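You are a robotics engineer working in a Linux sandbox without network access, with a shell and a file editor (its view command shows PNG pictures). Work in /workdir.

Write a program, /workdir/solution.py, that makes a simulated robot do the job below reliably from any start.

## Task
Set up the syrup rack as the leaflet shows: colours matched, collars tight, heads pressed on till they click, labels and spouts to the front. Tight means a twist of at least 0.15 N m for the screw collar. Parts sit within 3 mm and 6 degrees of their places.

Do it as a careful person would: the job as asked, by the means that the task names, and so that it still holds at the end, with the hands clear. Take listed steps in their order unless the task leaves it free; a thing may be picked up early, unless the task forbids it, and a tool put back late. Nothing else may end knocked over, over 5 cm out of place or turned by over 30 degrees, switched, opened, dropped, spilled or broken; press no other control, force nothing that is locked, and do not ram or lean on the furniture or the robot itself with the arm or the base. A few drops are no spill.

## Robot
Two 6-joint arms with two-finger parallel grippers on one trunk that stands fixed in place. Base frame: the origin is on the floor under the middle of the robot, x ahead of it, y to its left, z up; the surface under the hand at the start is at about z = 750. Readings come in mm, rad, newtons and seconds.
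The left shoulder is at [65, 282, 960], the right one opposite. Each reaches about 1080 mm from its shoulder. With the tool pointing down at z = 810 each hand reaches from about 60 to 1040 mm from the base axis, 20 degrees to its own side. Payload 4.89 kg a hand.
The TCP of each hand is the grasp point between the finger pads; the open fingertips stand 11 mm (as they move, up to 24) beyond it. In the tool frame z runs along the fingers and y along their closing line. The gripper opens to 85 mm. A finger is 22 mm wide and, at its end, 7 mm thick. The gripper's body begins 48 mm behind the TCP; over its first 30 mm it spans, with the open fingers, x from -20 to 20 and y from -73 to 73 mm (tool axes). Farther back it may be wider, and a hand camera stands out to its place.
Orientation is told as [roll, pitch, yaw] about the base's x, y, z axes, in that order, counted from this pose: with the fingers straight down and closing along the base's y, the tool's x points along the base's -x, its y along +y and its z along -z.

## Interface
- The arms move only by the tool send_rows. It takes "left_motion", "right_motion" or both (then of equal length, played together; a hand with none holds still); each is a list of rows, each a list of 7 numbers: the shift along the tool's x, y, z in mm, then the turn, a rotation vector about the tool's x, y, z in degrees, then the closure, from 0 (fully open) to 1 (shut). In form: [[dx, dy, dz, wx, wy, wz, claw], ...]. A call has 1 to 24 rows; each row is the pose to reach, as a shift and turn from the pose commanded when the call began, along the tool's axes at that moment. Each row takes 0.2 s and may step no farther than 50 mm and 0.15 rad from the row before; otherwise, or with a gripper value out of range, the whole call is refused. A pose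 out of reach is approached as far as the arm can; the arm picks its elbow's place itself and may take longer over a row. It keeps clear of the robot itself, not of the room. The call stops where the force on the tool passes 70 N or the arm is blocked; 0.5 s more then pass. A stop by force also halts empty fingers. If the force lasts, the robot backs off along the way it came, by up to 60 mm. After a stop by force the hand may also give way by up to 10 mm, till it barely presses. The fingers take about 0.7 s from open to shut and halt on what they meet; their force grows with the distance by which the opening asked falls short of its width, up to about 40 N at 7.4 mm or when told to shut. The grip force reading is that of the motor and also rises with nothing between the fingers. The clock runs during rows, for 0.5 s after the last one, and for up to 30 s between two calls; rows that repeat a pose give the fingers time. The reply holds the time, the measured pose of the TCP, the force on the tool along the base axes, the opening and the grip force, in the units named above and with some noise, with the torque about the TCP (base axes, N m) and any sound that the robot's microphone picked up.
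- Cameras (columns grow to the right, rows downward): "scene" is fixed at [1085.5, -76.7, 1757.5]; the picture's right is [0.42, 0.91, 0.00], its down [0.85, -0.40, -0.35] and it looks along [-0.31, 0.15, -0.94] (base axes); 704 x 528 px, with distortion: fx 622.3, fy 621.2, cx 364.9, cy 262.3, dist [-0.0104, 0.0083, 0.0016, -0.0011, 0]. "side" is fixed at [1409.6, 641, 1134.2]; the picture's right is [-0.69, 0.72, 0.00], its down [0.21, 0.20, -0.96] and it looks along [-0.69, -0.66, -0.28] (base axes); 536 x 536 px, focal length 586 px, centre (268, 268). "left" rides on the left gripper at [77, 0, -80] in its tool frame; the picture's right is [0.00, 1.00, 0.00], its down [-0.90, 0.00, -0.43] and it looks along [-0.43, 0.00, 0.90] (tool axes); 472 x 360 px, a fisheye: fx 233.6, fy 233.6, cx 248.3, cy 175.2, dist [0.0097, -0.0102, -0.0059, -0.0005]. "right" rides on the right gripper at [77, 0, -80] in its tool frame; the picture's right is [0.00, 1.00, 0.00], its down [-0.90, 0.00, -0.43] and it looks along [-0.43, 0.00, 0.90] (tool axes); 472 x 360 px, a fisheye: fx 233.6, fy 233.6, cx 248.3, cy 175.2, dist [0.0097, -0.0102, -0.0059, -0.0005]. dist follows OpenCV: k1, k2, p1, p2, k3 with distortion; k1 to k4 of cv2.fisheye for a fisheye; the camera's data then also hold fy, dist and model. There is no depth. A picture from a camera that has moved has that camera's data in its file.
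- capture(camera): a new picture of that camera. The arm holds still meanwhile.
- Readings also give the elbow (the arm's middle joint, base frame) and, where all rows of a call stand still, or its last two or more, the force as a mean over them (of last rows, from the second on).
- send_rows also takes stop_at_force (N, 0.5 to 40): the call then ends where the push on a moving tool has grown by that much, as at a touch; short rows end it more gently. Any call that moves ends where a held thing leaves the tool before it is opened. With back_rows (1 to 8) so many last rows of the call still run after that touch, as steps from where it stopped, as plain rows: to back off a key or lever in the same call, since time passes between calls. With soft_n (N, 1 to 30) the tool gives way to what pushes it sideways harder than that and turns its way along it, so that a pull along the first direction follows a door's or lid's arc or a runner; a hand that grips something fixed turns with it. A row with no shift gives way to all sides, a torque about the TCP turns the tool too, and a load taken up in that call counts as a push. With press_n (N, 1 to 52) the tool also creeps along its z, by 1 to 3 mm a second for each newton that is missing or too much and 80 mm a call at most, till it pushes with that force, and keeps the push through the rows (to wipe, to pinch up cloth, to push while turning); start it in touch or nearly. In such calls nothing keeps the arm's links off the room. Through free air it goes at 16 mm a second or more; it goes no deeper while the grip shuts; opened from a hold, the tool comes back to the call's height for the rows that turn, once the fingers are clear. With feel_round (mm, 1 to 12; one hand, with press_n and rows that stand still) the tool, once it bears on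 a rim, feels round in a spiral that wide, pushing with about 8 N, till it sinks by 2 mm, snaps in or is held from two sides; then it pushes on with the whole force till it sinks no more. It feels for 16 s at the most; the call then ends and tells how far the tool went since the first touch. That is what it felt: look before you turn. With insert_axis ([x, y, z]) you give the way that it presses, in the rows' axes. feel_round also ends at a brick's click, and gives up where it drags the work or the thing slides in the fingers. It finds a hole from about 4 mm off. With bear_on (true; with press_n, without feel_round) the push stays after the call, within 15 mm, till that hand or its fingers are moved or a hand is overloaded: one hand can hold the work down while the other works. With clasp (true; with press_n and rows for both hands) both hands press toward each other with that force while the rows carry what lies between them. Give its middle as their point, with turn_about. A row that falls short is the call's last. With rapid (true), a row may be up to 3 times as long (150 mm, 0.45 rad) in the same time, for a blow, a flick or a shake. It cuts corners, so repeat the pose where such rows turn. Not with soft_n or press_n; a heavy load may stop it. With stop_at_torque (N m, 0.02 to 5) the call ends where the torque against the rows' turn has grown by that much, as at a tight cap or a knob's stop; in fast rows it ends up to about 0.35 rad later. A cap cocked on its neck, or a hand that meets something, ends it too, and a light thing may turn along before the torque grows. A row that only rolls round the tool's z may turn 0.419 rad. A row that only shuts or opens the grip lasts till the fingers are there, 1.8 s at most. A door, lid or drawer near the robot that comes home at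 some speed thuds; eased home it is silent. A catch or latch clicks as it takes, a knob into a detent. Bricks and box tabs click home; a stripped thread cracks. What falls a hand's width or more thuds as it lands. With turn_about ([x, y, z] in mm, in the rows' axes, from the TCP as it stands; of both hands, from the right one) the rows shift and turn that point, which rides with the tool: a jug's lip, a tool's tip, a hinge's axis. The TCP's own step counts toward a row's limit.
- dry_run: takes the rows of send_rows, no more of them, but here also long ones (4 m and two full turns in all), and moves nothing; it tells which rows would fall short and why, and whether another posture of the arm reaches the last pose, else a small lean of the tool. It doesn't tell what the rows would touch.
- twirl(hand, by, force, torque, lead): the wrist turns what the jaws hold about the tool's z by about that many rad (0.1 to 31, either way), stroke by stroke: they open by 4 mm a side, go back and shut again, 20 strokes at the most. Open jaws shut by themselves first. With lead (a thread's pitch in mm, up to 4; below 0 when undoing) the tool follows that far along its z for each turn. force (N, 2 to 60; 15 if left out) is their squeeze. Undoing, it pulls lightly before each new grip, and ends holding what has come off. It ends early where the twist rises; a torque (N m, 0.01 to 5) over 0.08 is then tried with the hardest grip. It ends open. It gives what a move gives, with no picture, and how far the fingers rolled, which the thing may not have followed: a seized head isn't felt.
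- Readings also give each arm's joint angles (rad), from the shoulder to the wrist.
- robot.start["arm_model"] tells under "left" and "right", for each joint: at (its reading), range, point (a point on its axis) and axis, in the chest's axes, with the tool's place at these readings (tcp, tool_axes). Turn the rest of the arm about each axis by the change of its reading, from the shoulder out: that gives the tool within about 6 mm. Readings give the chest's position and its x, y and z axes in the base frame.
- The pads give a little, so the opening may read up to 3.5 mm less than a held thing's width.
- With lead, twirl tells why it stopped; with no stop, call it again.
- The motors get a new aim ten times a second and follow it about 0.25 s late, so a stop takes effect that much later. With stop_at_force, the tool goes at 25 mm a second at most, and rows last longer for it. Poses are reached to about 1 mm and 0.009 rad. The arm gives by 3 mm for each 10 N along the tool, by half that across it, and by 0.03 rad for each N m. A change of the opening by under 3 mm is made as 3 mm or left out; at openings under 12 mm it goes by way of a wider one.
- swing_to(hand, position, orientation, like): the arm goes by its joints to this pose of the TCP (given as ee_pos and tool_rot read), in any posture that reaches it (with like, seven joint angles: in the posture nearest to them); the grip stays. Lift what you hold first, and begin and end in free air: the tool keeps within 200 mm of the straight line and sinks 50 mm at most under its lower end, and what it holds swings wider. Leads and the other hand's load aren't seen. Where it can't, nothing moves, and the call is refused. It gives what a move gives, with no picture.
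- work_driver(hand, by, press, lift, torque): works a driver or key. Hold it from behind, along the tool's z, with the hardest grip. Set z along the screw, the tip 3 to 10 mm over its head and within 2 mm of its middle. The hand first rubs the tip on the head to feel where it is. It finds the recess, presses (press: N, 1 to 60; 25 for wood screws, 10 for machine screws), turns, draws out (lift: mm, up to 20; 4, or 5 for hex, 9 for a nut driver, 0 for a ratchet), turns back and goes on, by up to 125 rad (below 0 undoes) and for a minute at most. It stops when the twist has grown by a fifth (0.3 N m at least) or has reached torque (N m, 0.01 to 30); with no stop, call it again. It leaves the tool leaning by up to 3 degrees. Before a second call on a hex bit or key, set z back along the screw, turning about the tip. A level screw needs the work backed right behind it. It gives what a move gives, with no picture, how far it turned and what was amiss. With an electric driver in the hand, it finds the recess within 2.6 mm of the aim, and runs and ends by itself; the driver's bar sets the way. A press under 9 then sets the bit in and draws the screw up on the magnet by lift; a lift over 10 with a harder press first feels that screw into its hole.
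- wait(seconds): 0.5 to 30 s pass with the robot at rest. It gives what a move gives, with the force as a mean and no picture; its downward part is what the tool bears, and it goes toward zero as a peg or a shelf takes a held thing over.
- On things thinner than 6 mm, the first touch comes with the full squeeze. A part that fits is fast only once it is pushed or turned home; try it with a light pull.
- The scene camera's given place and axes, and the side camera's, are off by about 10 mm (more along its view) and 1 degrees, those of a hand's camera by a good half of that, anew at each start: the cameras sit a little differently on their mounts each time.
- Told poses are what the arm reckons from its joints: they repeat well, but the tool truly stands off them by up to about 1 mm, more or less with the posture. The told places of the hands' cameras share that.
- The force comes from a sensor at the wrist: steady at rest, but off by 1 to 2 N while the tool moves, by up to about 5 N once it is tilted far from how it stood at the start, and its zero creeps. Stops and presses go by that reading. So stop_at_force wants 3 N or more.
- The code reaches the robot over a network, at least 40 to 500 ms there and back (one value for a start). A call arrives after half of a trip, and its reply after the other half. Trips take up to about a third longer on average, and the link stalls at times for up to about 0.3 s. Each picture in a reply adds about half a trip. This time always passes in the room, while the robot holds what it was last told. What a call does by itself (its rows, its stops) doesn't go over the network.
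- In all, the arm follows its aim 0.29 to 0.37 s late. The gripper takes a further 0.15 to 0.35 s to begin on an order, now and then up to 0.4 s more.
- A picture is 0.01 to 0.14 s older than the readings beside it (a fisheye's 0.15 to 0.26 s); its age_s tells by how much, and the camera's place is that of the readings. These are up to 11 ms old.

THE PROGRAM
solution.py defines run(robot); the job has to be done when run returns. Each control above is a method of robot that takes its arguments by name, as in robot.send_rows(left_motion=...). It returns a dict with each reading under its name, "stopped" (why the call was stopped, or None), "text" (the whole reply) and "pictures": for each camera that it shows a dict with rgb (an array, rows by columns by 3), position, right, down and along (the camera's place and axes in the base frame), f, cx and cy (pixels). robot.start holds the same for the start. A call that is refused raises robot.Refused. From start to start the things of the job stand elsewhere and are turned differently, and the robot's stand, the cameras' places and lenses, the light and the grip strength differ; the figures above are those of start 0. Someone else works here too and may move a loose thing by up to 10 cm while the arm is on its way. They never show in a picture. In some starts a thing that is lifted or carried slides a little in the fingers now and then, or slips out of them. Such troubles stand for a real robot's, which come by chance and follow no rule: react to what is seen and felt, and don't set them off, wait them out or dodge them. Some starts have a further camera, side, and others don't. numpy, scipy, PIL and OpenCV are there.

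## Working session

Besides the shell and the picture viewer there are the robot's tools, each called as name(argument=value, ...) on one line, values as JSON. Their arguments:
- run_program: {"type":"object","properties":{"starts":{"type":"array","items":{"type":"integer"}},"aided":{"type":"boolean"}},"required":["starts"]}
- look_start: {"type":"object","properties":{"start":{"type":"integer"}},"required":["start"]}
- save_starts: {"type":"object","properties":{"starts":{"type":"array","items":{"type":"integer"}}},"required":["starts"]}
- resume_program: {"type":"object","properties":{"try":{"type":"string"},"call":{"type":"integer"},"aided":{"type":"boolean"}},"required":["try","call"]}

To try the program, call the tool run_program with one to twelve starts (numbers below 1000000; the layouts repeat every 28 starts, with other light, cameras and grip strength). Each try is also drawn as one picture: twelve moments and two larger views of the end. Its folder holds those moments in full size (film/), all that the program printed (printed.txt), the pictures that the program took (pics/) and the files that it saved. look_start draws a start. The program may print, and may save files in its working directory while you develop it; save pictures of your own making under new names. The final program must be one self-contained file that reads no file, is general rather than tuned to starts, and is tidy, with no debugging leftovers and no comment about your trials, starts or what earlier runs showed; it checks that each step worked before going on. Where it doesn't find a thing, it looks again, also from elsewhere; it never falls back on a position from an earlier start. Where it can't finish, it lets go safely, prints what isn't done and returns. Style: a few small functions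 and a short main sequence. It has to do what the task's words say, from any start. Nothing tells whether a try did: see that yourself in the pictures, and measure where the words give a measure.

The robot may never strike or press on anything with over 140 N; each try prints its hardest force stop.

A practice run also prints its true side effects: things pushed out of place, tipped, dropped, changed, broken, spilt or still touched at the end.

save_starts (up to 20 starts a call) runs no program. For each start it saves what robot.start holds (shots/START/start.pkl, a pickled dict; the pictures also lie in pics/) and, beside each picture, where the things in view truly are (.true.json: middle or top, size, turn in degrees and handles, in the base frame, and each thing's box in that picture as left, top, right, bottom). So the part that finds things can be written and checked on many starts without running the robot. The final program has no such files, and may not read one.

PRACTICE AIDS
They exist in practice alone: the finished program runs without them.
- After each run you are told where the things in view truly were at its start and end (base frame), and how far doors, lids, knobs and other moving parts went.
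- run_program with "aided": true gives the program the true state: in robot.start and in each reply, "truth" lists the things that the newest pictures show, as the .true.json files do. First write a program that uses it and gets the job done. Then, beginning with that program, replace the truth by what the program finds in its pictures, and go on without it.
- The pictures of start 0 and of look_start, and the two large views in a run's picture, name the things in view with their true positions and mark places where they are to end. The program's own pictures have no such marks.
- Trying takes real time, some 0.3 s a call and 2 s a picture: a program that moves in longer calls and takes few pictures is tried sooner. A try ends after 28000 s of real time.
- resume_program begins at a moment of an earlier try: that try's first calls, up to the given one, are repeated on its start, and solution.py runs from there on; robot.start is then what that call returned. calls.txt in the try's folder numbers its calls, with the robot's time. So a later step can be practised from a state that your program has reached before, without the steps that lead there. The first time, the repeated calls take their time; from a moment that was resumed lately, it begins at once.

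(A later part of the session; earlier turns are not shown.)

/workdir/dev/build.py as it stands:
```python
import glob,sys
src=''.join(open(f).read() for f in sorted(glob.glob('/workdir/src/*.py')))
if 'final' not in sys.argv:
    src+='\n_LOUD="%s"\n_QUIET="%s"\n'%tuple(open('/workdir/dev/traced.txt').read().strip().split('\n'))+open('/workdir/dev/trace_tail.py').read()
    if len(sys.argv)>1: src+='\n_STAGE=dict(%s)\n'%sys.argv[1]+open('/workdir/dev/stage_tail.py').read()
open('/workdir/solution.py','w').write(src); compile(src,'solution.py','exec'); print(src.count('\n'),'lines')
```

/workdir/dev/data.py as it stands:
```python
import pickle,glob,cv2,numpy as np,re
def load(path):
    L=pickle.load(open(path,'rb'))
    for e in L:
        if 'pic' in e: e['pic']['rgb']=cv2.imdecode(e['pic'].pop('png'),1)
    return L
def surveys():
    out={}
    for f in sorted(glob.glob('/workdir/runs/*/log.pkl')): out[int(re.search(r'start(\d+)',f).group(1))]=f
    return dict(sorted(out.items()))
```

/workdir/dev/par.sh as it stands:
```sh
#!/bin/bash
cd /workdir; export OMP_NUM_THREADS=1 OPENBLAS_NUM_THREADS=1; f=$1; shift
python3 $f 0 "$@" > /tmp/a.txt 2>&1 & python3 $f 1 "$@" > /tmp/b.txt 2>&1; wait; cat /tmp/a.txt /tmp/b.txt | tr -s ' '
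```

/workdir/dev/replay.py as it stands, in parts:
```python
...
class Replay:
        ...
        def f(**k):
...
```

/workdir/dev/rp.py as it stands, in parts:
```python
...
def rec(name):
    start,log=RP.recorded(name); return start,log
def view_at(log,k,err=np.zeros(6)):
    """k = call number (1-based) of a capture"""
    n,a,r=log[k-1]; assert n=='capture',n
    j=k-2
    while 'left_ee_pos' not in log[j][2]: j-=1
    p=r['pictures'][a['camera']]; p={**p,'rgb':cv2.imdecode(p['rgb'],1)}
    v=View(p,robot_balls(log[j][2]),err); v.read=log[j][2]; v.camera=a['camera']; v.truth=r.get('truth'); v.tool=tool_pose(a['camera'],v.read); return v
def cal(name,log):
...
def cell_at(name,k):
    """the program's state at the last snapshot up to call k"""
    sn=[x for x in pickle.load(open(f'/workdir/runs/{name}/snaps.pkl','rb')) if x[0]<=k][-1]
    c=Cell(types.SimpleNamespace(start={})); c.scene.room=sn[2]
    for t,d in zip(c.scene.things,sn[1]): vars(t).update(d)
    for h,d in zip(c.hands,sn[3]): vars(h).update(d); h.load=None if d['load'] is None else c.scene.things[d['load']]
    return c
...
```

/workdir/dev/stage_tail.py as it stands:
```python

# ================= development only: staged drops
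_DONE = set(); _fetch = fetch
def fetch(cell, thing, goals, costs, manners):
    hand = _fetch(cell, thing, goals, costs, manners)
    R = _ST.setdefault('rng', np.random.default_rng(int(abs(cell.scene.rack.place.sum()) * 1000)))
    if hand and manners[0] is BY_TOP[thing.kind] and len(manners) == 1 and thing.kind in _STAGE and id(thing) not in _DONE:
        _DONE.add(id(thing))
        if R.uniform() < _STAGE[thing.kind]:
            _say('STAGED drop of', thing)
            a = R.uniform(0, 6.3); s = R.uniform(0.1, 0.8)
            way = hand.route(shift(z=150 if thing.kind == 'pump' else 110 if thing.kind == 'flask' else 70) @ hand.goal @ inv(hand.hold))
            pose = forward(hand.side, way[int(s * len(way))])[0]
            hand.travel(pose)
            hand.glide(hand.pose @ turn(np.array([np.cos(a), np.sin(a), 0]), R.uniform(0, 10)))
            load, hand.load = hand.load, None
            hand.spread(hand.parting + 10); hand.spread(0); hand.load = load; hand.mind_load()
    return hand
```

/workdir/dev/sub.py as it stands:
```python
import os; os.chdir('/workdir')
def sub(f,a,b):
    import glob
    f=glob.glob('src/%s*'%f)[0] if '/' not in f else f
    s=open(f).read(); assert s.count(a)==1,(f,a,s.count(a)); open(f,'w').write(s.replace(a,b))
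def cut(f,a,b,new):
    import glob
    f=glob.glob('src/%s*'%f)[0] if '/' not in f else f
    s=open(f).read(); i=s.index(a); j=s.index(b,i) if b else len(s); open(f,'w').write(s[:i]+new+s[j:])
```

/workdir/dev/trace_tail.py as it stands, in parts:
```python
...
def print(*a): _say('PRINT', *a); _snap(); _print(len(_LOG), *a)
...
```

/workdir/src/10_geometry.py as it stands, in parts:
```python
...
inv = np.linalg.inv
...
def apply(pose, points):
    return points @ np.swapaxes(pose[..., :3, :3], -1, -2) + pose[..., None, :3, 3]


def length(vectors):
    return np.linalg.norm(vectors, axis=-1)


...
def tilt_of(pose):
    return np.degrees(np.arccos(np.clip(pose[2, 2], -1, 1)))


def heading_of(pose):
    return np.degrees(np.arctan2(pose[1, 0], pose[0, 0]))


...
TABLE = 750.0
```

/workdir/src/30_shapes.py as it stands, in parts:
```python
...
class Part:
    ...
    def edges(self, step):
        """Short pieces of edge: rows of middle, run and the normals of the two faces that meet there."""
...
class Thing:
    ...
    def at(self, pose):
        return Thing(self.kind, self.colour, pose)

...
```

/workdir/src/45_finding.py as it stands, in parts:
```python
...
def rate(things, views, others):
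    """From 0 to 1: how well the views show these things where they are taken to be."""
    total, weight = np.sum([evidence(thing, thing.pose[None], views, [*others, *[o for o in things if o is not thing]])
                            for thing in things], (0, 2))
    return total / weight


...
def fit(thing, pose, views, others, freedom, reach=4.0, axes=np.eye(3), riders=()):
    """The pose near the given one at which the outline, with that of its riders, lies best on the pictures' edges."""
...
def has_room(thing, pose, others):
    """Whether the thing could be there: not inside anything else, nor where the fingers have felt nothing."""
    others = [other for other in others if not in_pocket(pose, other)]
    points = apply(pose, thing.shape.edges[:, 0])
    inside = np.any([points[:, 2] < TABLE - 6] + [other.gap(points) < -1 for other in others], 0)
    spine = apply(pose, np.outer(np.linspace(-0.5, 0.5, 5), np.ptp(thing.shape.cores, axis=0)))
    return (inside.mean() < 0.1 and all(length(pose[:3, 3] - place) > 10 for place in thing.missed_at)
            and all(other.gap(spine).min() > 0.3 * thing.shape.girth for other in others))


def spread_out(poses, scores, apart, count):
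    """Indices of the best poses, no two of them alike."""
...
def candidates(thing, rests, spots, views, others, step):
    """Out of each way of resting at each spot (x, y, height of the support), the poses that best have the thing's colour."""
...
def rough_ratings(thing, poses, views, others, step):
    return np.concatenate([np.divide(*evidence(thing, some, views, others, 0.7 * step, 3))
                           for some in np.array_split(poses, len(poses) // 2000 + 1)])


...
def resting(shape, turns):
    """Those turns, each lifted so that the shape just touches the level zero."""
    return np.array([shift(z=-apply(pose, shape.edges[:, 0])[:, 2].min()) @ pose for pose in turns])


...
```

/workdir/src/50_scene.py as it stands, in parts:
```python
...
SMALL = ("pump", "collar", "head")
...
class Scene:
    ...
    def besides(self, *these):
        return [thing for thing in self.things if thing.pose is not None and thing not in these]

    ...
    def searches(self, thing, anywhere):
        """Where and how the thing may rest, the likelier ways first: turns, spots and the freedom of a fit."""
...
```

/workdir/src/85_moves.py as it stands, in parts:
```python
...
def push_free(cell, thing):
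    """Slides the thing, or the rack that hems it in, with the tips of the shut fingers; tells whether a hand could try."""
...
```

```bash
cd /workdir && cat > dev/t30.py <<'EOF'
exec(open('/workdir/dev/rp.py').read())
D=pickle.load(open('cache/updown.pkl','rb'))
for name,k,col,ks,t,P in D[int(sys.argv[1])::2]:
    st,L=rec(name); E=cal(name,L)
    vs=[view_at(L,j,E[L[j-1][1]['camera']]) for j in ks]
    c=cell_at(name,k-1); sc=c.scene; h=sc.heads[col]; h.fell=True; h.missed_at=[]
    others=sc.besides(h); place=np.array(t['centre'],float)+[12,-9,0]
    ways,spots,freedom=list(sc.searches(h,True))[-1]
    spots=spots[length((spots-place)[:,:2])<35+h.shape.girth]
    rests=resting(h.shape,ways); step=3.5
    poses=candidates(h,rests,spots,vs,others,step)
    def near(ps):
        d=length(ps[:,:3,3]-P[:3,3]); a=(ps[:,:3,:3]*P[:3,:3]).sum((1,2)); return (d<5.5)&(a>2.95)
    print(name,k,col,'true rate %.2f'%rate([h.at(P)],vs,others),'cands',len(poses),'near true',near(poses).sum(),'first idx',np.flatnonzero(near(poses))[:1])
    sample=poses[::7]
    promising=sample[spread_out(sample,rough_ratings(h,sample,vs,others,step),1.5*step,30),:3,3]
    poses=poses[np.argsort(cdist(poses[:,:3,3],promising).min(1))[:5000]]
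    sc_=rough_ratings(h,poses,vs,others,step); n=near(poses); ud=poses[:,2,2]<-0.9
    print('   kept near',n.sum(),'best near %.2f'%sc_[n].max(initial=0),'best upside %.2f'%sc_[ud].max(initial=0),'best %.2f'%sc_.max(),'rough at true %.2f'%rough_ratings(h,np.array([P,P]),vs,others,step)[0])
    j=np.argmax(sc_*ud); f=fit(h,poses[j],vs,others,freedom,step)
    print('   best upside off',(poses[j,:3,3]-P[:3,3]).round(1),'turn %d'%heading_of(inv(P)@poses[j]),'-> fit off',(f[:3,3]-P[:3,3]).round(1),'t%d'%tilt_of(f),'r %.2f'%rate([h.at(f)],vs,others),has_room(h,f,others),'true room',has_room(h,P,others),flush=True)
EOF
dev/par.sh dev/t30.py
```

```text
030_start1104 1213 green true rate 0.67 cands 12216 near true 6 first idx [49]
 kept near 6 best near 0.65 best upside 0.65 best 0.65 rough at true 0.64
 best upside off [ 0.5 0.4 -3. ] turn -1 -> fit off [ 0.1 -0.6 -1.6] t176 r 0.65 False true room True
030_start1116 791 cream true rate 0.48 cands 40000 near true 12 first idx [4009]
 kept near 12 best near 0.35 best upside 0.39 best 0.39 rough at true 0.47
 best upside off [-49.5 -28.3 -3. ] turn -52 -> fit off [-50.3 -27.2 -9.7] t170 r 0.34 False true room True
025_start1052 1099 cream true rate 0.46 cands 40000 near true 8 first idx [1302]
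 kept near 8 best near 0.35 best upside 0.35 best 0.35 rough at true 0.42
 best upside off [-2.5 1.6 -3. ] turn -157 -> fit off [-0. -0.9 -0.7] t175 r 0.45 True true room True
021_start143 1428 orange true rate 0.57 cands 9912 near true 10 first idx [4]
 kept near 10 best near 0.54 best upside 0.54 best 0.54 rough at true 0.59
 best upside off [ 0.7 1.3 -3. ] turn -2 -> fit off [-0.3 -0.1 -1.9] t176 r 0.62 False true room True
030_start1116 1275 green true rate 0.74 cands 10248 near true 14 first idx [384]
 kept near 14 best near 0.58 best upside 0.58 best 0.58 rough at true 0.62
 best upside off [ 0.2 -2.5 -3. ] turn -2 -> fit off [-0.1 -0.2 0. ] t175 r 0.71 False true room False
030_start1109 458 cream true rate 0.43 cands 40000 near true 10 first idx [146]
 kept near 10 best near 0.37 best upside 0.39 best 0.42 rough at true 0.45
 best upside off [-2.3 0.5 -3. ] turn -175 -> fit off [ 0.1 -0. -0.4] t178 r 0.38 True true room True
021_start145 751 green true rate 0.74 cands 13680 near true 4 first idx [1724]
 kept near 4 best near 0.65 best upside 0.65 best 0.65 rough at true 0.65
 best upside off [-1.4 -1. -3. ] turn 0 -> fit off [-0.2 -0. -1. ] t178 r 0.69 False true room True
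018_start116 368 cream true rate 0.55 cands 29928 near true 10 first idx [313]
 kept near 10 best near 0.45 best upside 0.45 best 0.45 rough at true 0.56
 best upside off [-0.8 -1.1 -3. ] turn 7 -> fit off [-0.4 -0.6 -0.8] t176 r 0.50 False true room True
```

```bash
cd /workdir && cat > /tmp/e.py <<'EOF'
exec(open('/workdir/dev/sub.py').read())
sub('45','''    points = apply(pose, thing.shape.edges[:, 0])
    inside = np.any([points[:, 2] < TABLE - 6] +''','''    points = apply(pose, thing.shape.edges[:, 0]) + 2.5 * Z  # a fit may sink a little into its support
    inside = np.any([points[:, 2] < TABLE - 3.5] +''')
EOF
python3 /tmp/e.py; cat dev/env.py | head -20; dev/par.sh dev/drop_eval.py head > /tmp/de_head.txt; grep -c ^ok /tmp/de_head.txt; grep -v ^ok /tmp/de_head.txt
```

```text
import sys,time,glob,os,pickle,types; sys.path.insert(0,'/workdir/dev')
for _f in sorted(glob.glob('/workdir/src/*.py')): exec(compile(open(_f).read(),_f,'exec'))
from data import *; from mont import *
np.set_printoptions(precision=2,suppress=True,linewidth=200)
def views_of(s):
    L=load(surveys()[s]); f=f'/workdir/cache/cal{s}.pkl'; T={}
    for e in L:
        for t in e['truth']: T.setdefault((t['name'],tuple(t['centre'])),t)
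    L=L[1:]
    if not os.path.exists(f):
        pickle.dump({c:calibrate([View(e['pic'],robot_balls(e['read']),np.zeros(6)) for e in L if e['tag']=='survey' and e['cam']==c]) for c in SIDES},open(f,'wb'))
    E=pickle.load(open(f,'rb')); V=[]
    for e in L:
        v=View(e['pic'],robot_balls(e['read']),E[e['cam']]); v.tag=e['tag']; v.read=e['read']; v.camera=e['cam']; V.append(v)
    return V,list(T.values())
FL={'vanilla':'cream','caramel':'orange','mint':'green'}
def true_things(T):
    out=[]
    for t in T:
        n=t['name']; P=shift(*t['centre'])@turn(Z,t.get('yaw',0)); w=n.split()
271
BAD 025_start1049 1611 cream true t 0 [756. 328. 768.] got t0 e [ 32. -45.6 0.5] r 0.38 3s
BAD 030_start1104 1301 green true t 94 [643. 217. 766.] got t0 e [ 1.3 -4.5 1.8] r 0.48 2s
BAD 030_start1116 791 cream true t 180 [700. 274. 768.] got t175 e [13.4 23.7 -1.2] r 0.48 2s
BAD 030_start1116 866 cream true t 180 [700. 274. 768.] got t178 e [13.1 23.7 -1. ] r 0.48 2s
BAD 030_start1116 1275 green true t 180 [808. 128. 768.] got t0 e [4.4 1.4 0.1] r 0.34 2s
BAD 030_start1116 1286 green true t 180 [808. 128. 768.] got t0 e [-0.3 4.7 0.1] r 0.41 2s
BAD 025_start1052 1099 cream true t 180 [656. 299. 768.] got t175 e [-0.4 27.8 -1.8] r 0.45 2s
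BAD 025_start1052 1110 cream true t 180 [656. 299. 768.] got t179 e [ 0.3 28.2 -0.7] r 0.42 2s
BAD 030_start1109 458 cream true t 180 [740. 280. 768.] got t24 e [-10.4 5.7 5.9] r 0.44 3s
BAD 030_start1122 1672 cream true t 94 [755. 347. 782.] got t0 e [ 11.5 4. -13.5] r 0.15 2s
BAD 030_start1122 1739 cream true t 94 [755. 347. 782.] got t0 e [ 9.1 0.9 -13.5] r 0.18 2s
```

```bash
cd /workdir && dev/par.sh dev/drop_eval.py collar > /tmp/de_collar.txt; grep -c ^ok /tmp/de_collar.txt; grep -v ^ok /tmp/de_collar.txt; dev/par.sh dev/drop_eval.py pump > /tmp/de_pump.txt; grep -c ^ok /tmp/de_pump.txt; grep -v ^ok /tmp/de_pump.txt
```

```text
41
BAD 018_start136 329 true t 0 [894. 287. 766.] got t5 e [-174.5 171.5 -6.4] r 0.75 1s
BAD 021_start147 520 true t 180 [569. 410. 760.] got t1 e [225.7 125.8 0. ] r 0.66 0s
BAD 021_start147 545 true t 180 [568. 411. 760.] got t2 e [226.4 124.5 0.9] r 0.49 1s
BAD 018_start113 1668 true t 0 [749. 298. 766.] got t0 e [ 24.1 -68.7 -0.2] r 0.90 1s
19
BAD 030_start1116 339 orange true t 84 [812. 101. 765.] got t9 e [-79.1 -52.3 64.1] r 0.06 1s
BAD 030_start1116 613 orange true t 84 [812. 101. 765.] got t84 e [-6. -3.3 -1.3] r 0.57 1s
```

```bash
cd /workdir && cat dev/find_eval.py; cat dev/trace_tail.py; cat dev/mc3.py
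```

```text
# finding on the recorded surveys: par.sh dev/find_eval.py big|all [starts]
exec(open('/workdir/dev/rp.py').read())
S=[int(a) for a in sys.argv[3:]] or BENCH
for s in S[int(sys.argv[1])::2]:
    V,T=bench(s); th=true_things(T); sc=Scene(); out=[]; t0=time.process_time(); bad=[]
    for t in sc.things:
        if t.kind in SMALL and sys.argv[2]=='big': continue
        r=sc.find(t,V if t.kind in SMALL else V[:12])
        c=[x for x in th if str(x)==str(t)]
        if t.pose is None: bad.append(f'{t} NONE {r:.2f}'); continue
        x=min(c,key=lambda x:length(x.place-t.place)); e=length(x.place-t.place)
        if t.kind=='pump': e=length(apply(t.pose,np.array([[0,0,-48.]]))[0]-x.t['centre'])
        if e>(25 if t.kind=='leaflet' else 5) or (t.kind=='flask' and abs(tilt_of(t.pose)-x.t['tilt'])>4): bad.append(f'{t} e{e:.0f} {r:.2f}')
        out.append('%02.0f'%(r*100))
    print(s,*out,'%.0fs'%(time.process_time()-t0),*['BAD '+b for b in bad],flush=True)


# ================= development only: record and trace
import pickle as _pk, time as _time, traceback as _tb, functools as _ft, os as _os
_LOG, _TR, _ST = [], [], {'depth': 0, 'truth': []}
np.set_printoptions(precision=2, suppress=True, linewidth=200)
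def _say(*a): _TR.append('%3d ' % len(_LOG) + ' ' * _ST['depth'] + ' '.join(str(x) for x in a))
def _p(P): return 'None' if P is None else '(%.1f %.1f %.1f h%.1f t%.1f)' % (*P[:3, 3], heading_of(P), tilt_of(P))
_NAMES = {'cream': 'vanilla', 'orange': 'caramel', 'green': 'mint'}
def _true(th):
    n = {'flask': _NAMES.get(th.colour, '') + ' flask', 'pump': th.colour + ' pump', 'head': th.colour + ' pump head', 'collar': 'screw collar', 'rack': 'syrup rack'}.get(th.kind)
    c = [t for t in _ST['truth'] if t['name'] == n]
    if not c or th.pose is None: return ''
    mine = apply(th.pose, np.array([{'pump': (0, 0, -48), 'head': (0, -14, 0)}.get(th.kind, (0, 0, 0))], float))[0]
    t = min(c, key=lambda t: length(mine - t['centre']))
    return 'err%s true h%s t%s' % ((mine - t['centre']).round(1), t.get('yaw'), t.get('tilt'))
def _s(x):
    if isinstance(x, Thing): return str(x)
    if isinstance(x, Hand): return x.side
    if isinstance(x, np.ndarray) and x.shape == (4, 4): return _p(x)
    if isinstance(x, (float, np.floating)): return '%.2f' % x
    if isinstance(x, (str, int, bool, np.bool_)): return str(x)
    if isinstance(x, list) and x and isinstance(x[0], Thing): return '[%s+%d]' % (x[0], len(x) - 1)
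    if isinstance(x, tuple): return ' '.join(_s(y) for y in x)
    return ''
_SNAPS = []
def _snap():
    c = _ST.get('cell')
    if c: _SNAPS.append((len(_LOG), [{k: v for k, v in vars(t).items() if k != 'shape'} for t in c.scene.things], c.scene.room,
        [dict(reply={k: v for k, v in h.reply.items() if k != 'pictures'}, opening=h.opening, camera_error=h.camera_error, hold=h.hold, origin=h.origin, goal=h.goal, parting=h.parting, manner=None, load=c.scene.things.index(h.load) if h.load else None) for h in c.hands]))
_ci = Cell.__init__
def _init(c, r): _ci(c, r); _ST['cell'] = c
Cell.__init__ = _init
def _wrap(f, quiet=False):
    @_ft.wraps(f)
    def g(*a, **k):
        if not quiet: _say(f.__name__, _s(a)); _ST['depth'] += 1; _snap()
        t0 = _time.process_time(); r = None
        try:
            r = f(*a, **k); return r
        finally:
            if not quiet: _ST['depth'] -= 1
            ths = [x for x in a if isinstance(x, Thing)] or [x[-1 if x[0].kind == 'flask' else 0] for x in a if isinstance(x, list) and x and isinstance(x[0], Thing)] or [x.load for x in a if isinstance(x, Hand) and x.load]
            h = [x for x in a if isinstance(x, Hand)]
            if quiet or _s(r): _say(f.__name__, _s(a) if quiet else '', '->', _s(r), *([_p(ths[0].pose), '' if ths[0].sure else 'UNSURE', '' if ths[0].faces_known else 'FACES?', _true(ths[0])] if ths and quiet else []),
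                               *(['hold', six_of(h[0].hold @ DOWN) * [1, 1, 1, 57.3, 57.3, 57.3]] if 'hold' in f.__name__ and h and h[0].hold is not None else []))
    return g
for _n in _LOUD.split():
    if _n in globals(): globals()[_n] = _wrap(globals()[_n])
for _n in _QUIET.split():
    if '.' in _n:
        _c, _m = _n.split('.')
        if hasattr(globals()[_c], _m): setattr(globals()[_c], _m, _wrap(getattr(globals()[_c], _m), True))
    elif _n in globals(): globals()[_n] = _wrap(globals()[_n], True)
_print = print
def print(*a): _say('PRINT', *a); _snap(); _print(len(_LOG), *a)
_WAS = {}
def _watch(r):
    if not r.get('truth') or 'left_ee_pos' not in r: return
    tools = [inv(tool_pose(sd, r)) for sd in SIDES]
    collars = [k for k in _WAS if k.startswith('screw collar')]
    for t in r['truth']:
        c = np.array(t['centre']); rel = [apply(P, c[None])[0] for P in tools]; key = t['name']
        if key == 'screw collar':
            cost = lambda k: min(length(_WAS[k][0] - c), *[length(a - b) + 1 for a, b in zip(_WAS[k][1], rel)])
            if len([k for k in _WAS if k.startswith(key)]) < 3 and (not collars or min(map(cost, collars)) > 10): key += str(len([k for k in _WAS if k.startswith(key)]))
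            elif collars: key = min(collars, key=cost); collars.remove(key)
        if key in _WAS:
            c0, rel0, t0 = _WAS[key]
            if length(c - c0) > 2.5 and min(length(a - b) for a, b in zip(rel, rel0)) > 3.1:
                j = int(np.argmin([length(x) for x in rel0]))
                _say('!! MOVED', key, c0, '->', c, 'yaw', t0.get('yaw'), t.get('yaw'), 'tilt', t0.get('tilt'), t.get('tilt'), *(['in tool', rel0[j].round(1), rel[j].round(1)] if length(rel0[j]) < 110 else []))
        _WAS[key] = c, rel, t
class _Rec:
    def __init__(s, r):
        s._r, s.Refused = r, r.Refused; s.start = {k: v for k, v in r.start.items() if k != 'truth'}
        _ST['start'] = {k: v for k, v in s.start.items() if k != 'pictures'}
    def __getattr__(s, n):
        def f(**k):
            r = getattr(s._r, n)(**k); e = {a: b for a, b in r.items() if a != 'pictures'}
            if r.get('pictures'): e['pictures'] = {c: {**p, 'rgb': cv2.imencode('.png', p['rgb'])[1]} for c, p in r['pictures'].items()}
            _LOG.append((n, k, e))
            _watch(r)
            if n == 'capture': _ST['truth'] = r.get('truth') or []
            extra = {a: b for a, b in r.items() if b is not None and not a.startswith(('hardest', 'stops so', 'left_', 'right_', 'chest', 'truth', 'pictures', 'text', 'time_s', 'left joints', 'right joints'))}
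            opt = {a: b for a, b in k.items() if 'motion' not in a and a != 'camera'}
            if n != 'capture' and (extra or (opt and list(opt) != ['stop_at_force'])) and not (str(r.get('stopped')).count('changed by as much') and 'heard' not in extra):
                sd = k.get('hand') or ('left' if 'left_motion' in k else 'right')
                _say('*', n, opt, r[sd + '_ee_pos'], 'F', r[sd + '_wrist_force'], 'T', r[sd + '_wrist_torque'], 'w', r[sd + '_gripper_width'], str({a: b for a, b in extra.items() if not a.startswith('stopped in')}).replace("the force on the tool changed by as much as was asked; the commanded pose now lies on the row's", 'FORCE')[:260])
            return {a: b for a, b in r.items() if a != 'truth'}
        return f
_run = run
def run(robot):
    t0 = _time.time()
    try: _run(_Rec(robot))
    except Exception: _say(_tb.format_exc()); _print(_tb.format_exc()[-600:])
    finally:
        import resource
        _say('real %.0f s, cpu %.0f s, %d MB' % (_time.time() - t0, _time.process_time(), resource.getrusage(0).ru_maxrss / 1000))
        open('trace.txt', 'w').write('\n'.join(_TR) + '\n')
        if type(robot).__name__ != 'Replay': _pk.dump((_ST['start'], _LOG), open('rec.pkl', 'wb')); _pk.dump(_SNAPS, open('snaps.pkl', 'wb'))
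# the planner on recorded landings: par.sh dev/mc3.py all|[indices]
import sys; _a=sys.argv; sys.argv=sys.argv[:1]
exec(open('/workdir/dev/mc2.py').read()); sys.argv=_a
D=pickle.load(open('/workdir/cache/drops.pkl','rb'))
def state(i):
    name,k,j,T,room,_=D[i]
    POSE.update(right=shift(420,-520,1130)@DOWN,left=shift(420,520,1130)@DOWN); W.update(left=85,right=85); STAT.update(rows=0,log=[])
    c=Cell(types.SimpleNamespace(start={},Refused=KeyError,twirl=lambda **k:{'stopped':'twist'})); sc=c.scene; sc.room=room
    for t,d in zip(sc.things,T): t.pose,t.home,t.fast,t.sure=d['pose'],d['home'],d['fast'],True
    t=sc.things[j]; col=[cc for cc in COLOURS if getattr(sc,t.kind+'s')[cc] is t][0]
    if (name,k) in (('030_start1102',356),('030_start1105',409),('021_start114',230)): t.pose=shift(*t.place[:2],759.5)@DOWN
    return c,t,col
def go(i):
    global print
    c,t,col=state(i); t0=time.time(); tag='%s %s %d %s tilt %3.0f board %s rack %s'%(i,D[i][0][:3]+D[i][0][9:],D[i][1],t,tilt_of(t.pose),apply(inv(c.scene.board.pose),t.place[None])[0,:2].round(),apply(inv(c.scene.rack.pose),t.place[None])[0,:2].round())
    ok=False; seen=[]
    for _ in range(16):
        try:
            if {'head':fit_head,'collar':fit_collar,'pump':insert_pump,'flask':seat_flask}[t.kind](c,col): ok=True; break
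        except Trouble as e:
            if 'free grip' in str(e): seen.append('NOGRIP'); break
            if 'anew' not in str(e): seen.append(str(e))
    print('OK  ' if ok else 'FAIL',tag,'%.0fs'%(time.time()-t0),*dict.fromkeys(seen),'|',*[x for x in STAT['log'] if ':' in x or x.startswith(('gap','limit'))],flush=True)
if len(sys.argv)>2:
    for i in list(range(len(D)) if sys.argv[2]=='all' else eval(sys.argv[2]))[int(sys.argv[1])::2]: go(i)
```

```bash
cd /workdir && sed -i '1s/$/ push_free move_aside/' dev/traced.txt && cat dev/traced.txt && cp dev/stage_tail.py dev/stage_tail_v9.py && cat >> dev/stage_tail.py <<'EOF'
_move_aside = move_aside
def move_aside(cell, thing):
    if _STAGE.get('push') and thing.kind in SMALL and ('p', id(thing)) not in _DONE:
        _DONE.add(('p', id(thing)))
        if push_free(cell, thing): return True
    return _move_aside(cell, thing)
EOF
python3 dev/build.py "head=0.6,collar=0.4,push=1"
```

```text
right_flask stand_aside set_up_rack seat_flask insert_pump fit_collar put_on_collar tighten_collar fit_head put_on_head press_head turn_head set_down put_away push_free move_aside
Scene.find Scene.locate Scene.adopt Scene.find_front confirm sight_head aim_at_stem lower plan take fetch
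1918 lines
```

run_program(starts=[1200,1201,1202,1203,1204,1205], aided=true)

```text
start 1200: the program ran to its end; ended at 1435 s after 540 calls; force stops 0; side effects: none; picture: runs/032_start1200/film.png
truly, at the start (base frame, mm): syrup rack middle [731.0, -18.0, 768.0], turned -166.0 degrees; vanilla flask middle [662.0, -333.0, 825.0], turned 73.0 degrees; cream pump middle [695.0, 210.0, 840.0], turned 90.0 degrees; caramel flask middle [678.0, -228.0, 825.0], turned -143.0 degrees; orange pump middle [695.0, 282.0, 840.0], turned 90.0 degrees; mint flask middle [746.0, -311.0, 825.0], turned 76.0 degrees; green pump middle [695.0, 138.0, 840.0], turned 90.0 degrees; screw collar middle [865.0, 138.0, 766.0], turned 90.0 degrees; cream pump head middle [794.0, 282.0, 768.0], turned 90.0 degrees; screw collar middle [862.0, 195.0, 766.0], turned 171.0 degrees; orange pump head middle [805.0, 140.0, 768.0], turned 111.0 degrees; screw collar middle [865.0, 282.0, 766.0], turned 90.0 degrees; green pump head middle [794.0, 213.0, 768.0], turned -101.0 degrees; coffee cup middle [489.0, 236.0, 784.0], turned -176.0 degrees; wide draining board middle [780.0, 210.0, 814.0], turned 90.0 degrees; narrow draining board middle [762.0, -269.0, 753.0], turned 97.0 degrees
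truly, at the end (base frame, mm): syrup rack middle [741.0, -33.0, 768.0], turned -159.0 degrees; vanilla flask middle [808.0, -8.0, 827.0], turned -159.0 degrees; cream pump middle [808.0, -8.0, 858.0], turned -61.0 degrees; caramel flask middle [741.0, -32.0, 827.0], turned -159.0 degrees; orange pump middle [741.0, -33.0, 858.0], turned -85.0 degrees; mint flask middle [674.0, -59.0, 827.0], turned -157.0 degrees; green pump middle [674.0, -59.0, 858.0], turned -55.0 degrees; screw collar middle [674.0, -59.0, 892.0], turned 48.0 degrees; cream pump head middle [803.0, 5.0, 939.0], turned -159.0 degrees; screw collar middle [808.0, -8.0, 892.0], turned 176.0 degrees; orange pump head middle [736.0, -20.0, 939.0], turned -158.0 degrees; screw collar middle [741.0, -32.0, 892.0], turned 86.0 degrees; green pump head middle [669.0, -46.0, 939.0], turned -160.0 degrees; wooden tray middle [465.0, -449.0, 757.0], turned 101.0 degrees; saucer middle [463.0, 421.0, 761.0], turned -74.0 degrees
229 Setback: the collar slipped out of the fingers.
321 Setback: the orange head slipped out of the fingers.
339 Setback: the orange head has to be taken anew.
371 Setback: the orange head has to be taken anew.
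409 Setback: the orange head has to be taken anew.
438 Setback: the orange head has to be taken anew.
470 Setback: the orange head has to be taken anew.

start 1201: the program ran to its end; ended at 2593 s after 868 calls; force stops 0; side effects: syrup collar on the floor; syrup head mint on the floor; picture: runs/032_start1201/film.png
truly, at the start (base frame, mm): syrup rack middle [725.0, -63.0, 768.0], turned -86.0 degrees; vanilla flask middle [847.0, -309.0, 825.0], turned 170.0 degrees; cream pump middle [645.0, 210.0, 840.0], turned 90.0 degrees; caramel flask middle [620.0, -149.0, 775.0], turned -161.0 degrees; orange pump middle [645.0, 282.0, 840.0], turned 90.0 degrees; mint flask middle [769.0, -344.0, 825.0], turned 175.0 degrees; green pump middle [645.0, 138.0, 840.0], turned 90.0 degrees; screw collar middle [815.0, 138.0, 766.0], turned 90.0 degrees; cream pump head middle [744.0, 282.0, 768.0], turned 90.0 degrees; screw collar middle [815.0, 210.0, 766.0], turned 90.0 degrees; orange pump head middle [744.0, 138.0, 768.0], turned 90.0 degrees; screw collar middle [834.0, 290.0, 766.0], turned 129.0 degrees; green pump head middle [744.0, 210.0, 768.0], turned 90.0 degrees; leaflet middle [481.0, -85.0, 883.0], turned 88.0 degrees; coffee cup middle [426.0, 241.0, 784.0], turned -179.0 degrees; wide draining board middle [730.0, 210.0, 814.0], turned 90.0 degrees
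truly, at the end (base frame, mm): syrup rack middle [640.0, -84.0, 768.0], turned -85.0 degrees; vanilla flask middle [634.0, -12.0, 827.0], turned -85.0 degrees; cream pump middle [635.0, -13.0, 858.0], turned 14.0 degrees; caramel flask middle [640.0, -83.0, 827.0], turned -83.0 degrees; orange pump middle [641.0, -83.0, 858.0], turned 20.0 degrees; mint flask middle [647.0, -156.0, 827.0], turned -83.0 degrees; green pump middle [647.0, -155.0, 858.0], turned 60.0 degrees; screw collar middle [647.0, -156.0, 892.0], turned 178.0 degrees; cream pump head middle [744.0, 282.0, 768.0], turned 90.0 degrees; screw collar middle [640.0, -83.0, 892.0], turned -174.0 degrees; orange pump head middle [627.0, -84.0, 939.0], turned -86.0 degrees; screw collar middle [1093.0, -94.0, 18.0], turned 23.0 degrees; green pump head middle [1968.0, -750.0, 10.0], turned -5.0 degrees; wooden tray middle [400.0, -470.0, 757.0], turned 90.0 degrees; saucer middle [506.0, 440.0, 761.0], turned -96.0 degrees; coffee cup middle [426.0, 241.0, 784.0], turned -179.0 degrees
87 Setback: the fingers did not get the rack.
252 Setback: the collar slipped out of the fingers.
292 Setback: the collar is nowhere to be seen.
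336 Setback: the collar is nowhere to be seen.
389 Setback: the collar is nowhere to be seen.
433 Setback: the collar is nowhere to be seen.
489 Not done: the cream set, from its collar on.
514 Setback: the orange head slipped out of the fingers.
545 Setback: the orange head has to be taken anew.
576 Setback: the orange head has to be taken anew.
604 Setback: the orange head has to be taken anew.
635 Setback: the orange head has to be taken anew.
690 Setback: the green head slipped out of the fingers.
734 Setback: the green head is nowhere to be seen.
778 Setback: the green head is nowhere to be seen.
822 Setback: the green head is nowhere to be seen.
866 Setback: the green head is nowhere to be seen.
866 Not done: the green set, from its head on.

start 1202: the program ran to its end; ended at 2893 s after 941 calls; force stops 0; side effects: none; picture: runs/032_start1202/film.png
truly, at the start (base frame, mm): syrup rack middle [799.0, -11.0, 768.0], turned 82.0 degrees; vanilla flask middle [826.0, -285.0, 825.0], turned 17.0 degrees; cream pump middle [695.0, 260.0, 840.0], turned 90.0 degrees; caramel flask middle [630.0, -96.0, 775.0], turned 7.0 degrees; orange pump middle [695.0, 332.0, 840.0], turned 90.0 degrees; mint flask middle [779.0, -204.0, 825.0], turned 36.0 degrees; green pump middle [695.0, 188.0, 840.0], turned 90.0 degrees; screw collar middle [865.0, 188.0, 766.0], turned 90.0 degrees; cream pump head middle [796.0, 329.0, 768.0], turned -10.0 degrees; screw collar middle [865.0, 260.0, 766.0], turned 90.0 degrees; orange pump head middle [794.0, 188.0, 768.0], turned 90.0 degrees; screw collar middle [865.0, 332.0, 766.0], turned 90.0 degrees; green pump head middle [794.0, 260.0, 768.0], turned 90.0 degrees; leaflet middle [497.0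, -39.0, 883.0], turned 90.0 degrees; coffee cup middle [441.0, 287.0, 784.0], turned -174.0 degrees; saucer middle [492.0, 455.0, 761.0], turned -100.0 degrees
truly, at the end (base frame, mm): syrup rack middle [818.0, -43.0, 768.0], turned 60.0 degrees; vanilla flask middle [781.0, -104.0, 827.0], turned 60.0 degrees; cream pump middle [780.0, -104.0, 858.0], turned 149.0 degrees; caramel flask middle [818.0, -42.0, 827.0], turned 59.0 degrees; orange pump middle [817.0, -42.0, 858.0], turned 162.0 degrees; mint flask middle [854.0, 19.0, 827.0], turned 60.0 degrees; green pump middle [854.0, 19.0, 858.0], turned 175.0 degrees; screw collar middle [854.0, 19.0, 892.0], turned -55.0 degrees; cream pump head middle [792.0, -112.0, 939.0], turned 59.0 degrees; screw collar middle [818.0, -42.0, 892.0], turned -27.0 degrees; orange pump head middle [829.0, -49.0, 939.0], turned 60.0 degrees; screw collar middle [781.0, -104.0, 892.0], turned -54.0 degrees; green pump head middle [866.0, 12.0, 939.0], turned 61.0 degrees; saucer middle [492.0, 455.0, 761.0], turned -100.0 degrees; wooden tray middle [442.0, -425.0, 757.0], turned 93.0 degrees; coffee cup middle [441.0, 287.0, 784.0], turned -174.0 degrees
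128 Setback: no hand has a free grip on the orange flask.
360 Setback: the collar slipped out of the fingers.
433 Setback: the cream head slipped out of the fingers.
451 Setback: the cream head has to be taken anew.
488 Setback: the cream head has to be taken anew.
510 Setback: the fingers did not get the cream head.
539 Setback: the cream head has to be taken anew.
597 Setback: the orange head slipped out of the fingers.
628 Setback: the orange head has to be taken anew.
646 Setback: the fingers did not get the orange head.
672 Setback: the orange head has to be taken anew.
703 Setback: the orange head has to be taken anew.
761 Setback: the green head slipped out of the fingers.
792 Setback: the green head has to be taken anew.
813 Setback: the green head has to be taken anew.
854 Setback: the green head has to be taken anew.
883 Setback: the green head has to be taken anew.

start 1203: the program ran to its end; ended at 4111 s after 1426 calls; force stops 0; side effects: none; picture: runs/032_start1203/film.png
truly, at the start (base frame, mm): syrup rack middle [694.0, 0.0, 768.0], turned -58.0 degrees; vanilla flask middle [788.0, -241.0, 825.0], turned 62.0 degrees; cream pump middle [645.0, 260.0, 840.0], turned 90.0 degrees; caramel flask middle [528.0, -320.0, 785.0], turned -54.0 degrees; orange pump middle [645.0, 332.0, 840.0], turned 90.0 degrees; mint flask middle [672.0, -191.0, 825.0], turned -76.0 degrees; green pump middle [645.0, 188.0, 840.0], turned 90.0 degrees; screw collar middle [827.0, 200.0, 766.0], turned 77.0 degrees; cream pump head middle [744.0, 332.0, 768.0], turned 90.0 degrees; screw collar middle [815.0, 260.0, 766.0], turned 90.0 degrees; orange pump head middle [744.0, 188.0, 768.0], turned 90.0 degrees; screw collar middle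 [831.0, 323.0, 766.0], turned -67.0 degrees; green pump head middle [744.0, 260.0, 768.0], turned 90.0 degrees; leaflet middle [440.0, 0.0, 883.0], turned 90.0 degrees; coffee cup middle [475.0, 280.0, 784.0], turned 180.0 degrees; narrow draining board middle [724.0, -201.0, 753.0], turned 95.0 degrees
truly, at the end (base frame, mm): syrup rack middle [694.0, 0.0, 768.0], turned -58.0 degrees; vanilla flask middle [655.0, 61.0, 827.0], turned -55.0 degrees; cream pump middle [656.0, 61.0, 858.0], turned 44.0 degrees; caramel flask middle [693.0, 0.0, 827.0], turned -57.0 degrees; orange pump middle [694.0, 0.0, 858.0], turned 45.0 degrees; mint flask middle [732.0, -62.0, 827.0], turned -57.0 degrees; green pump middle [732.0, -62.0, 858.0], turned 32.0 degrees; screw collar middle [732.0, -62.0, 892.0], turned 179.0 degrees; cream pump head middle [734.0, 358.0, 765.0], turned 131.0 degrees; screw collar middle [693.0, 0.0, 892.0], turned -18.0 degrees; orange pump head middle [682.0, -8.0, 939.0], turned -57.0 degrees; screw collar middle [655.0, 61.0, 892.0], turned 49.0 degrees; green pump head middle [721.0, -70.0, 939.0], turned -57.0 degrees; saucer middle [412.0, 454.0, 761.0], turned -100.0 degrees; wooden tray middle [396.0, -398.0, 757.0], turned 97.0 degrees; coffee cup middle [475.0, 280.0, 784.0], turned 180.0 degrees
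202 Setback: the fingers did not get the collar.
221 Setback: the collar slipped out of the fingers.
244 Setback: the collar slipped out of the fingers.
262 Setback: the collar has to be taken anew.
280 Setback: the collar has to be taken anew.
297 Setback: the collar has to be taken anew.
312 Setback: the collar has to be taken anew.
329 Setback: the collar has to be taken anew.
357 Setback: the collar has to be taken anew.
393 Setback: the collar has shifted.
437 Setback: the cream head slipped out of the fingers.
516 Setback: the cream head is not where it was.
537 Setback: the fingers did not get the cream head.
630 Setback: the cream head has to be taken anew.
731 Setback: the cream head has to be taken anew.
823 Setback: the green head is not where it was.
832 Setback: the cream head has to be taken anew.
832 Setback: no hand has a free grip on the cream head.
846 Setback: no hand has a free grip on the cream head.
858 Setback: no hand has a free grip on the cream head.
893 Setback: the orange head slipped out of the fingers.
932 Setback: the orange head has to be taken anew.
947 Setback: the fingers did not get the orange head.
970 Setback: the fingers did not get the orange head.
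988 Setback: the fingers did not get the orange head.
1015 Setback: the orange head has to be taken anew.
1043 Setback: the orange head has to be taken anew.
1069 Setback: the orange head has to be taken anew.
1089 Setback: the fingers did not get the orange head.
1115 Setback: the orange head has to be taken anew.
1141 Setback: the orange head has to be taken anew.
1169 Setback: the orange head has to be taken anew.
1196 Setback: the orange head has to be taken anew.
1261 Setback: the fingers did not get the green head.
1280 Setback: the fingers did not get the green head.
1297 Setback: the fingers did not get the green head.
1321 Setback: the green head slipped out of the fingers.
1356 Setback: the green head has to be taken anew.
1384 Setback: the green head has to be taken anew.
1424 Not done: the cream set, from its head on.

start 1204: the program ran to its end; ended at 2690 s after 948 calls; force stops 0; side effects: none; picture: runs/032_start1204/film.png
truly, at the start (base frame, mm): syrup rack middle [838.0, -17.0, 768.0], turned 161.0 degrees; vanilla flask middle [895.0, -273.0, 825.0], turned 0.0 degrees; cream pump middle [745.0, 260.0, 840.0], turned 90.0 degrees; caramel flask middle [638.0, -237.0, 817.0], turned 85.0 degrees; orange pump middle [745.0, 332.0, 840.0], turned 90.0 degrees; mint flask middle [809.0, -236.0, 825.0], turned 16.0 degrees; green pump middle [745.0, 188.0, 840.0], turned 90.0 degrees; screw collar middle [915.0, 188.0, 766.0], turned 90.0 degrees; cream pump head middle [844.0, 332.0, 768.0], turned 90.0 degrees; screw collar middle [915.0, 260.0, 766.0], turned 90.0 degrees; orange pump head middle [844.0, 188.0, 768.0], turned 90.0 degrees; screw collar middle [915.0, 332.0, 766.0], turned 90.0 degrees; green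 pump head middle [844.0, 260.0, 768.0], turned 90.0 degrees; leaflet middle [546.0, -7.0, 883.0], turned 89.0 degrees; saucer middle [564.0, 453.0, 761.0], turned -79.0 degrees; coffee cup middle [520.0, 289.0, 784.0], turned 178.0 degrees
truly, at the end (base frame, mm): syrup rack middle [778.0, -47.0, 768.0], turned -134.0 degrees; vanilla flask middle [827.0, 5.0, 827.0], turned -133.0 degrees; cream pump middle [826.0, 5.0, 858.0], turned -43.0 degrees; caramel flask middle [778.0, -47.0, 827.0], turned -133.0 degrees; orange pump middle [778.0, -47.0, 858.0], turned 61.0 degrees; mint flask middle [728.0, -99.0, 827.0], turned -135.0 degrees; green pump middle [729.0, -99.0, 858.0], turned -49.0 degrees; screw collar middle [728.0, -99.0, 892.0], turned 132.0 degrees; cream pump head middle [817.0, 15.0, 939.0], turned -136.0 degrees; screw collar middle [778.0, -47.0, 892.0], turned -123.0 degrees; orange pump head middle [768.0, -38.0, 939.0], turned -133.0 degrees; screw collar middle [827.0, 5.0, 892.0], turned 122.0 degrees; green pump head middle [719.0, -90.0, 940.0], turned -133.0 degrees; saucer middle [564.0, 453.0, 761.0], turned -79.0 degrees; wooden tray middle [518.0, -391.0, 757.0], turned 91.0 degrees; cloth napkin middle [385.0, 329.0, 752.0], its own corners [[336.0, 390.0, 751.0], [330.0, 376.0, 753.0], [335.0, 378.0, 753.0], [336.0, 383.0, 755.0]], 28% lying open
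224 Setback: the collar slipped out of the fingers.
242 Setback: the collar has to be taken anew.
281 Setback: the collar has to be taken anew.
307 Setback: the collar has to be taken anew.
334 Setback: the collar has to be taken anew.
356 Setback: the fingers did not get the collar.
480 Setback: the cream head slipped out of the fingers.
507 Setback: the cream head has to be taken anew.
536 Setback: the cream head has to be taken anew.
563 Setback: the cream head has to be taken anew.
594 Setback: the cream head has to be taken anew.
651 Setback: the orange head slipped out of the fingers.
681 Setback: the orange head has to be taken anew.
708 Setback: the orange head has to be taken anew.
734 Setback: the orange head has to be taken anew.
790 Setback: the green head slipped out of the fingers.
818 Setback: the green head has to be taken anew.
841 Setback: the green head slipped out of the fingers.
877 Setback: the green head has to be taken anew.
907 Setback: the green head has to be taken anew.

start 1205: the program ran to its end; ended at 2659 s after 915 calls; force stops 0; side effects: none; picture: runs/032_start1205/film.png
truly, at the start (base frame, mm): syrup rack middle [711.0, -7.0, 768.0], turned -96.0 degrees; vanilla flask middle [833.0, -225.0, 825.0], turned 63.0 degrees; cream pump middle [645.0, 260.0, 840.0], turned 90.0 degrees; caramel flask middle [610.0, -302.0, 825.0], turned 121.0 degrees; orange pump middle [645.0, 332.0, 840.0], turned 90.0 degrees; mint flask middle [721.0, -214.0, 825.0], turned -95.0 degrees; green pump middle [645.0, 188.0, 840.0], turned 90.0 degrees; screw collar middle [815.0, 188.0, 766.0], turned 90.0 degrees; cream pump head middle [744.0, 332.0, 768.0], turned 90.0 degrees; screw collar middle [815.0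, 260.0, 766.0], turned 90.0 degrees; orange pump head middle [756.0, 185.0, 768.0], turned 7.0 degrees; screw collar middle [806.0, 320.0, 766.0], turned -72.0 degrees; green pump head middle [744.0, 260.0, 768.0], turned 90.0 degrees; leaflet middle [440.0, 0.0, 883.0], turned 90.0 degrees; coffee cup middle [473.0, 287.0, 784.0], turned -175.0 degrees; wide draining board middle [730.0, 260.0, 814.0], turned 90.0 degrees
truly, at the end (base frame, mm): syrup rack middle [711.0, -7.0, 768.0], turned -96.0 degrees; vanilla flask middle [719.0, 65.0, 827.0], turned -96.0 degrees; cream pump middle [719.0, 64.0, 858.0], turned -9.0 degrees; caramel flask middle [711.0, -7.0, 827.0], turned -97.0 degrees; orange pump middle [711.0, -7.0, 858.0], turned 20.0 degrees; mint flask middle [703.0, -78.0, 827.0], turned -97.0 degrees; green pump middle [704.0, -78.0, 858.0], turned -21.0 degrees; screw collar middle [703.0, -78.0, 892.0], turned 155.0 degrees; cream pump head middle [705.0, 65.0, 939.0], turned -94.0 degrees; screw collar middle [719.0, 65.0, 892.0], turned -166.0 degrees; orange pump head middle [697.0, -5.0, 939.0], turned -97.0 degrees; screw collar middle [711.0, -7.0, 892.0], turned 60.0 degrees; green pump head middle [690.0, -77.0, 939.0], turned -95.0 degrees; saucer middle [432.0, 475.0, 761.0], turned -91.0 degrees; wooden tray middle [415.0, -400.0, 757.0], turned 97.0 degrees; coffee cup middle [482.0, 284.0, 784.0], turned -164.0 degrees
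133 Setback: the orange pump is not where it was.
192 Setback: the collar slipped out of the fingers.
209 Setback: the collar has to be taken anew.
228 Setback: the collar has to be taken anew.
244 Setback: the collar has to be taken anew.
263 Setback: the collar has to be taken anew.
281 Setback: the collar has to be taken anew.
308 Setback: the collar has to be taken anew.
358 Setback: the collar slipped out of the fingers.
478 Setback: the orange head has to be taken anew.
509 Setback: the orange head has to be taken anew.
533 Setback: the orange head slipped out of the fingers.
569 Setback: the orange head has to be taken anew.
595 Setback: the orange head has to be taken anew.
625 Setback: the orange head has to be taken anew.
668 Setback: the green head is not where it was.
704 Setback: the green head slipped out of the fingers.
732 Setback: the green head has to be taken anew.
755 Setback: the green head is not where it was.
772 Setback: the fingers did not get the green head.
797 Setback: the green head has to be taken anew.
821 Setback: the green head has to be taken anew.
848 Setback: the green head has to be taken anew.
875 Setback: the green head has to be taken anew.
```

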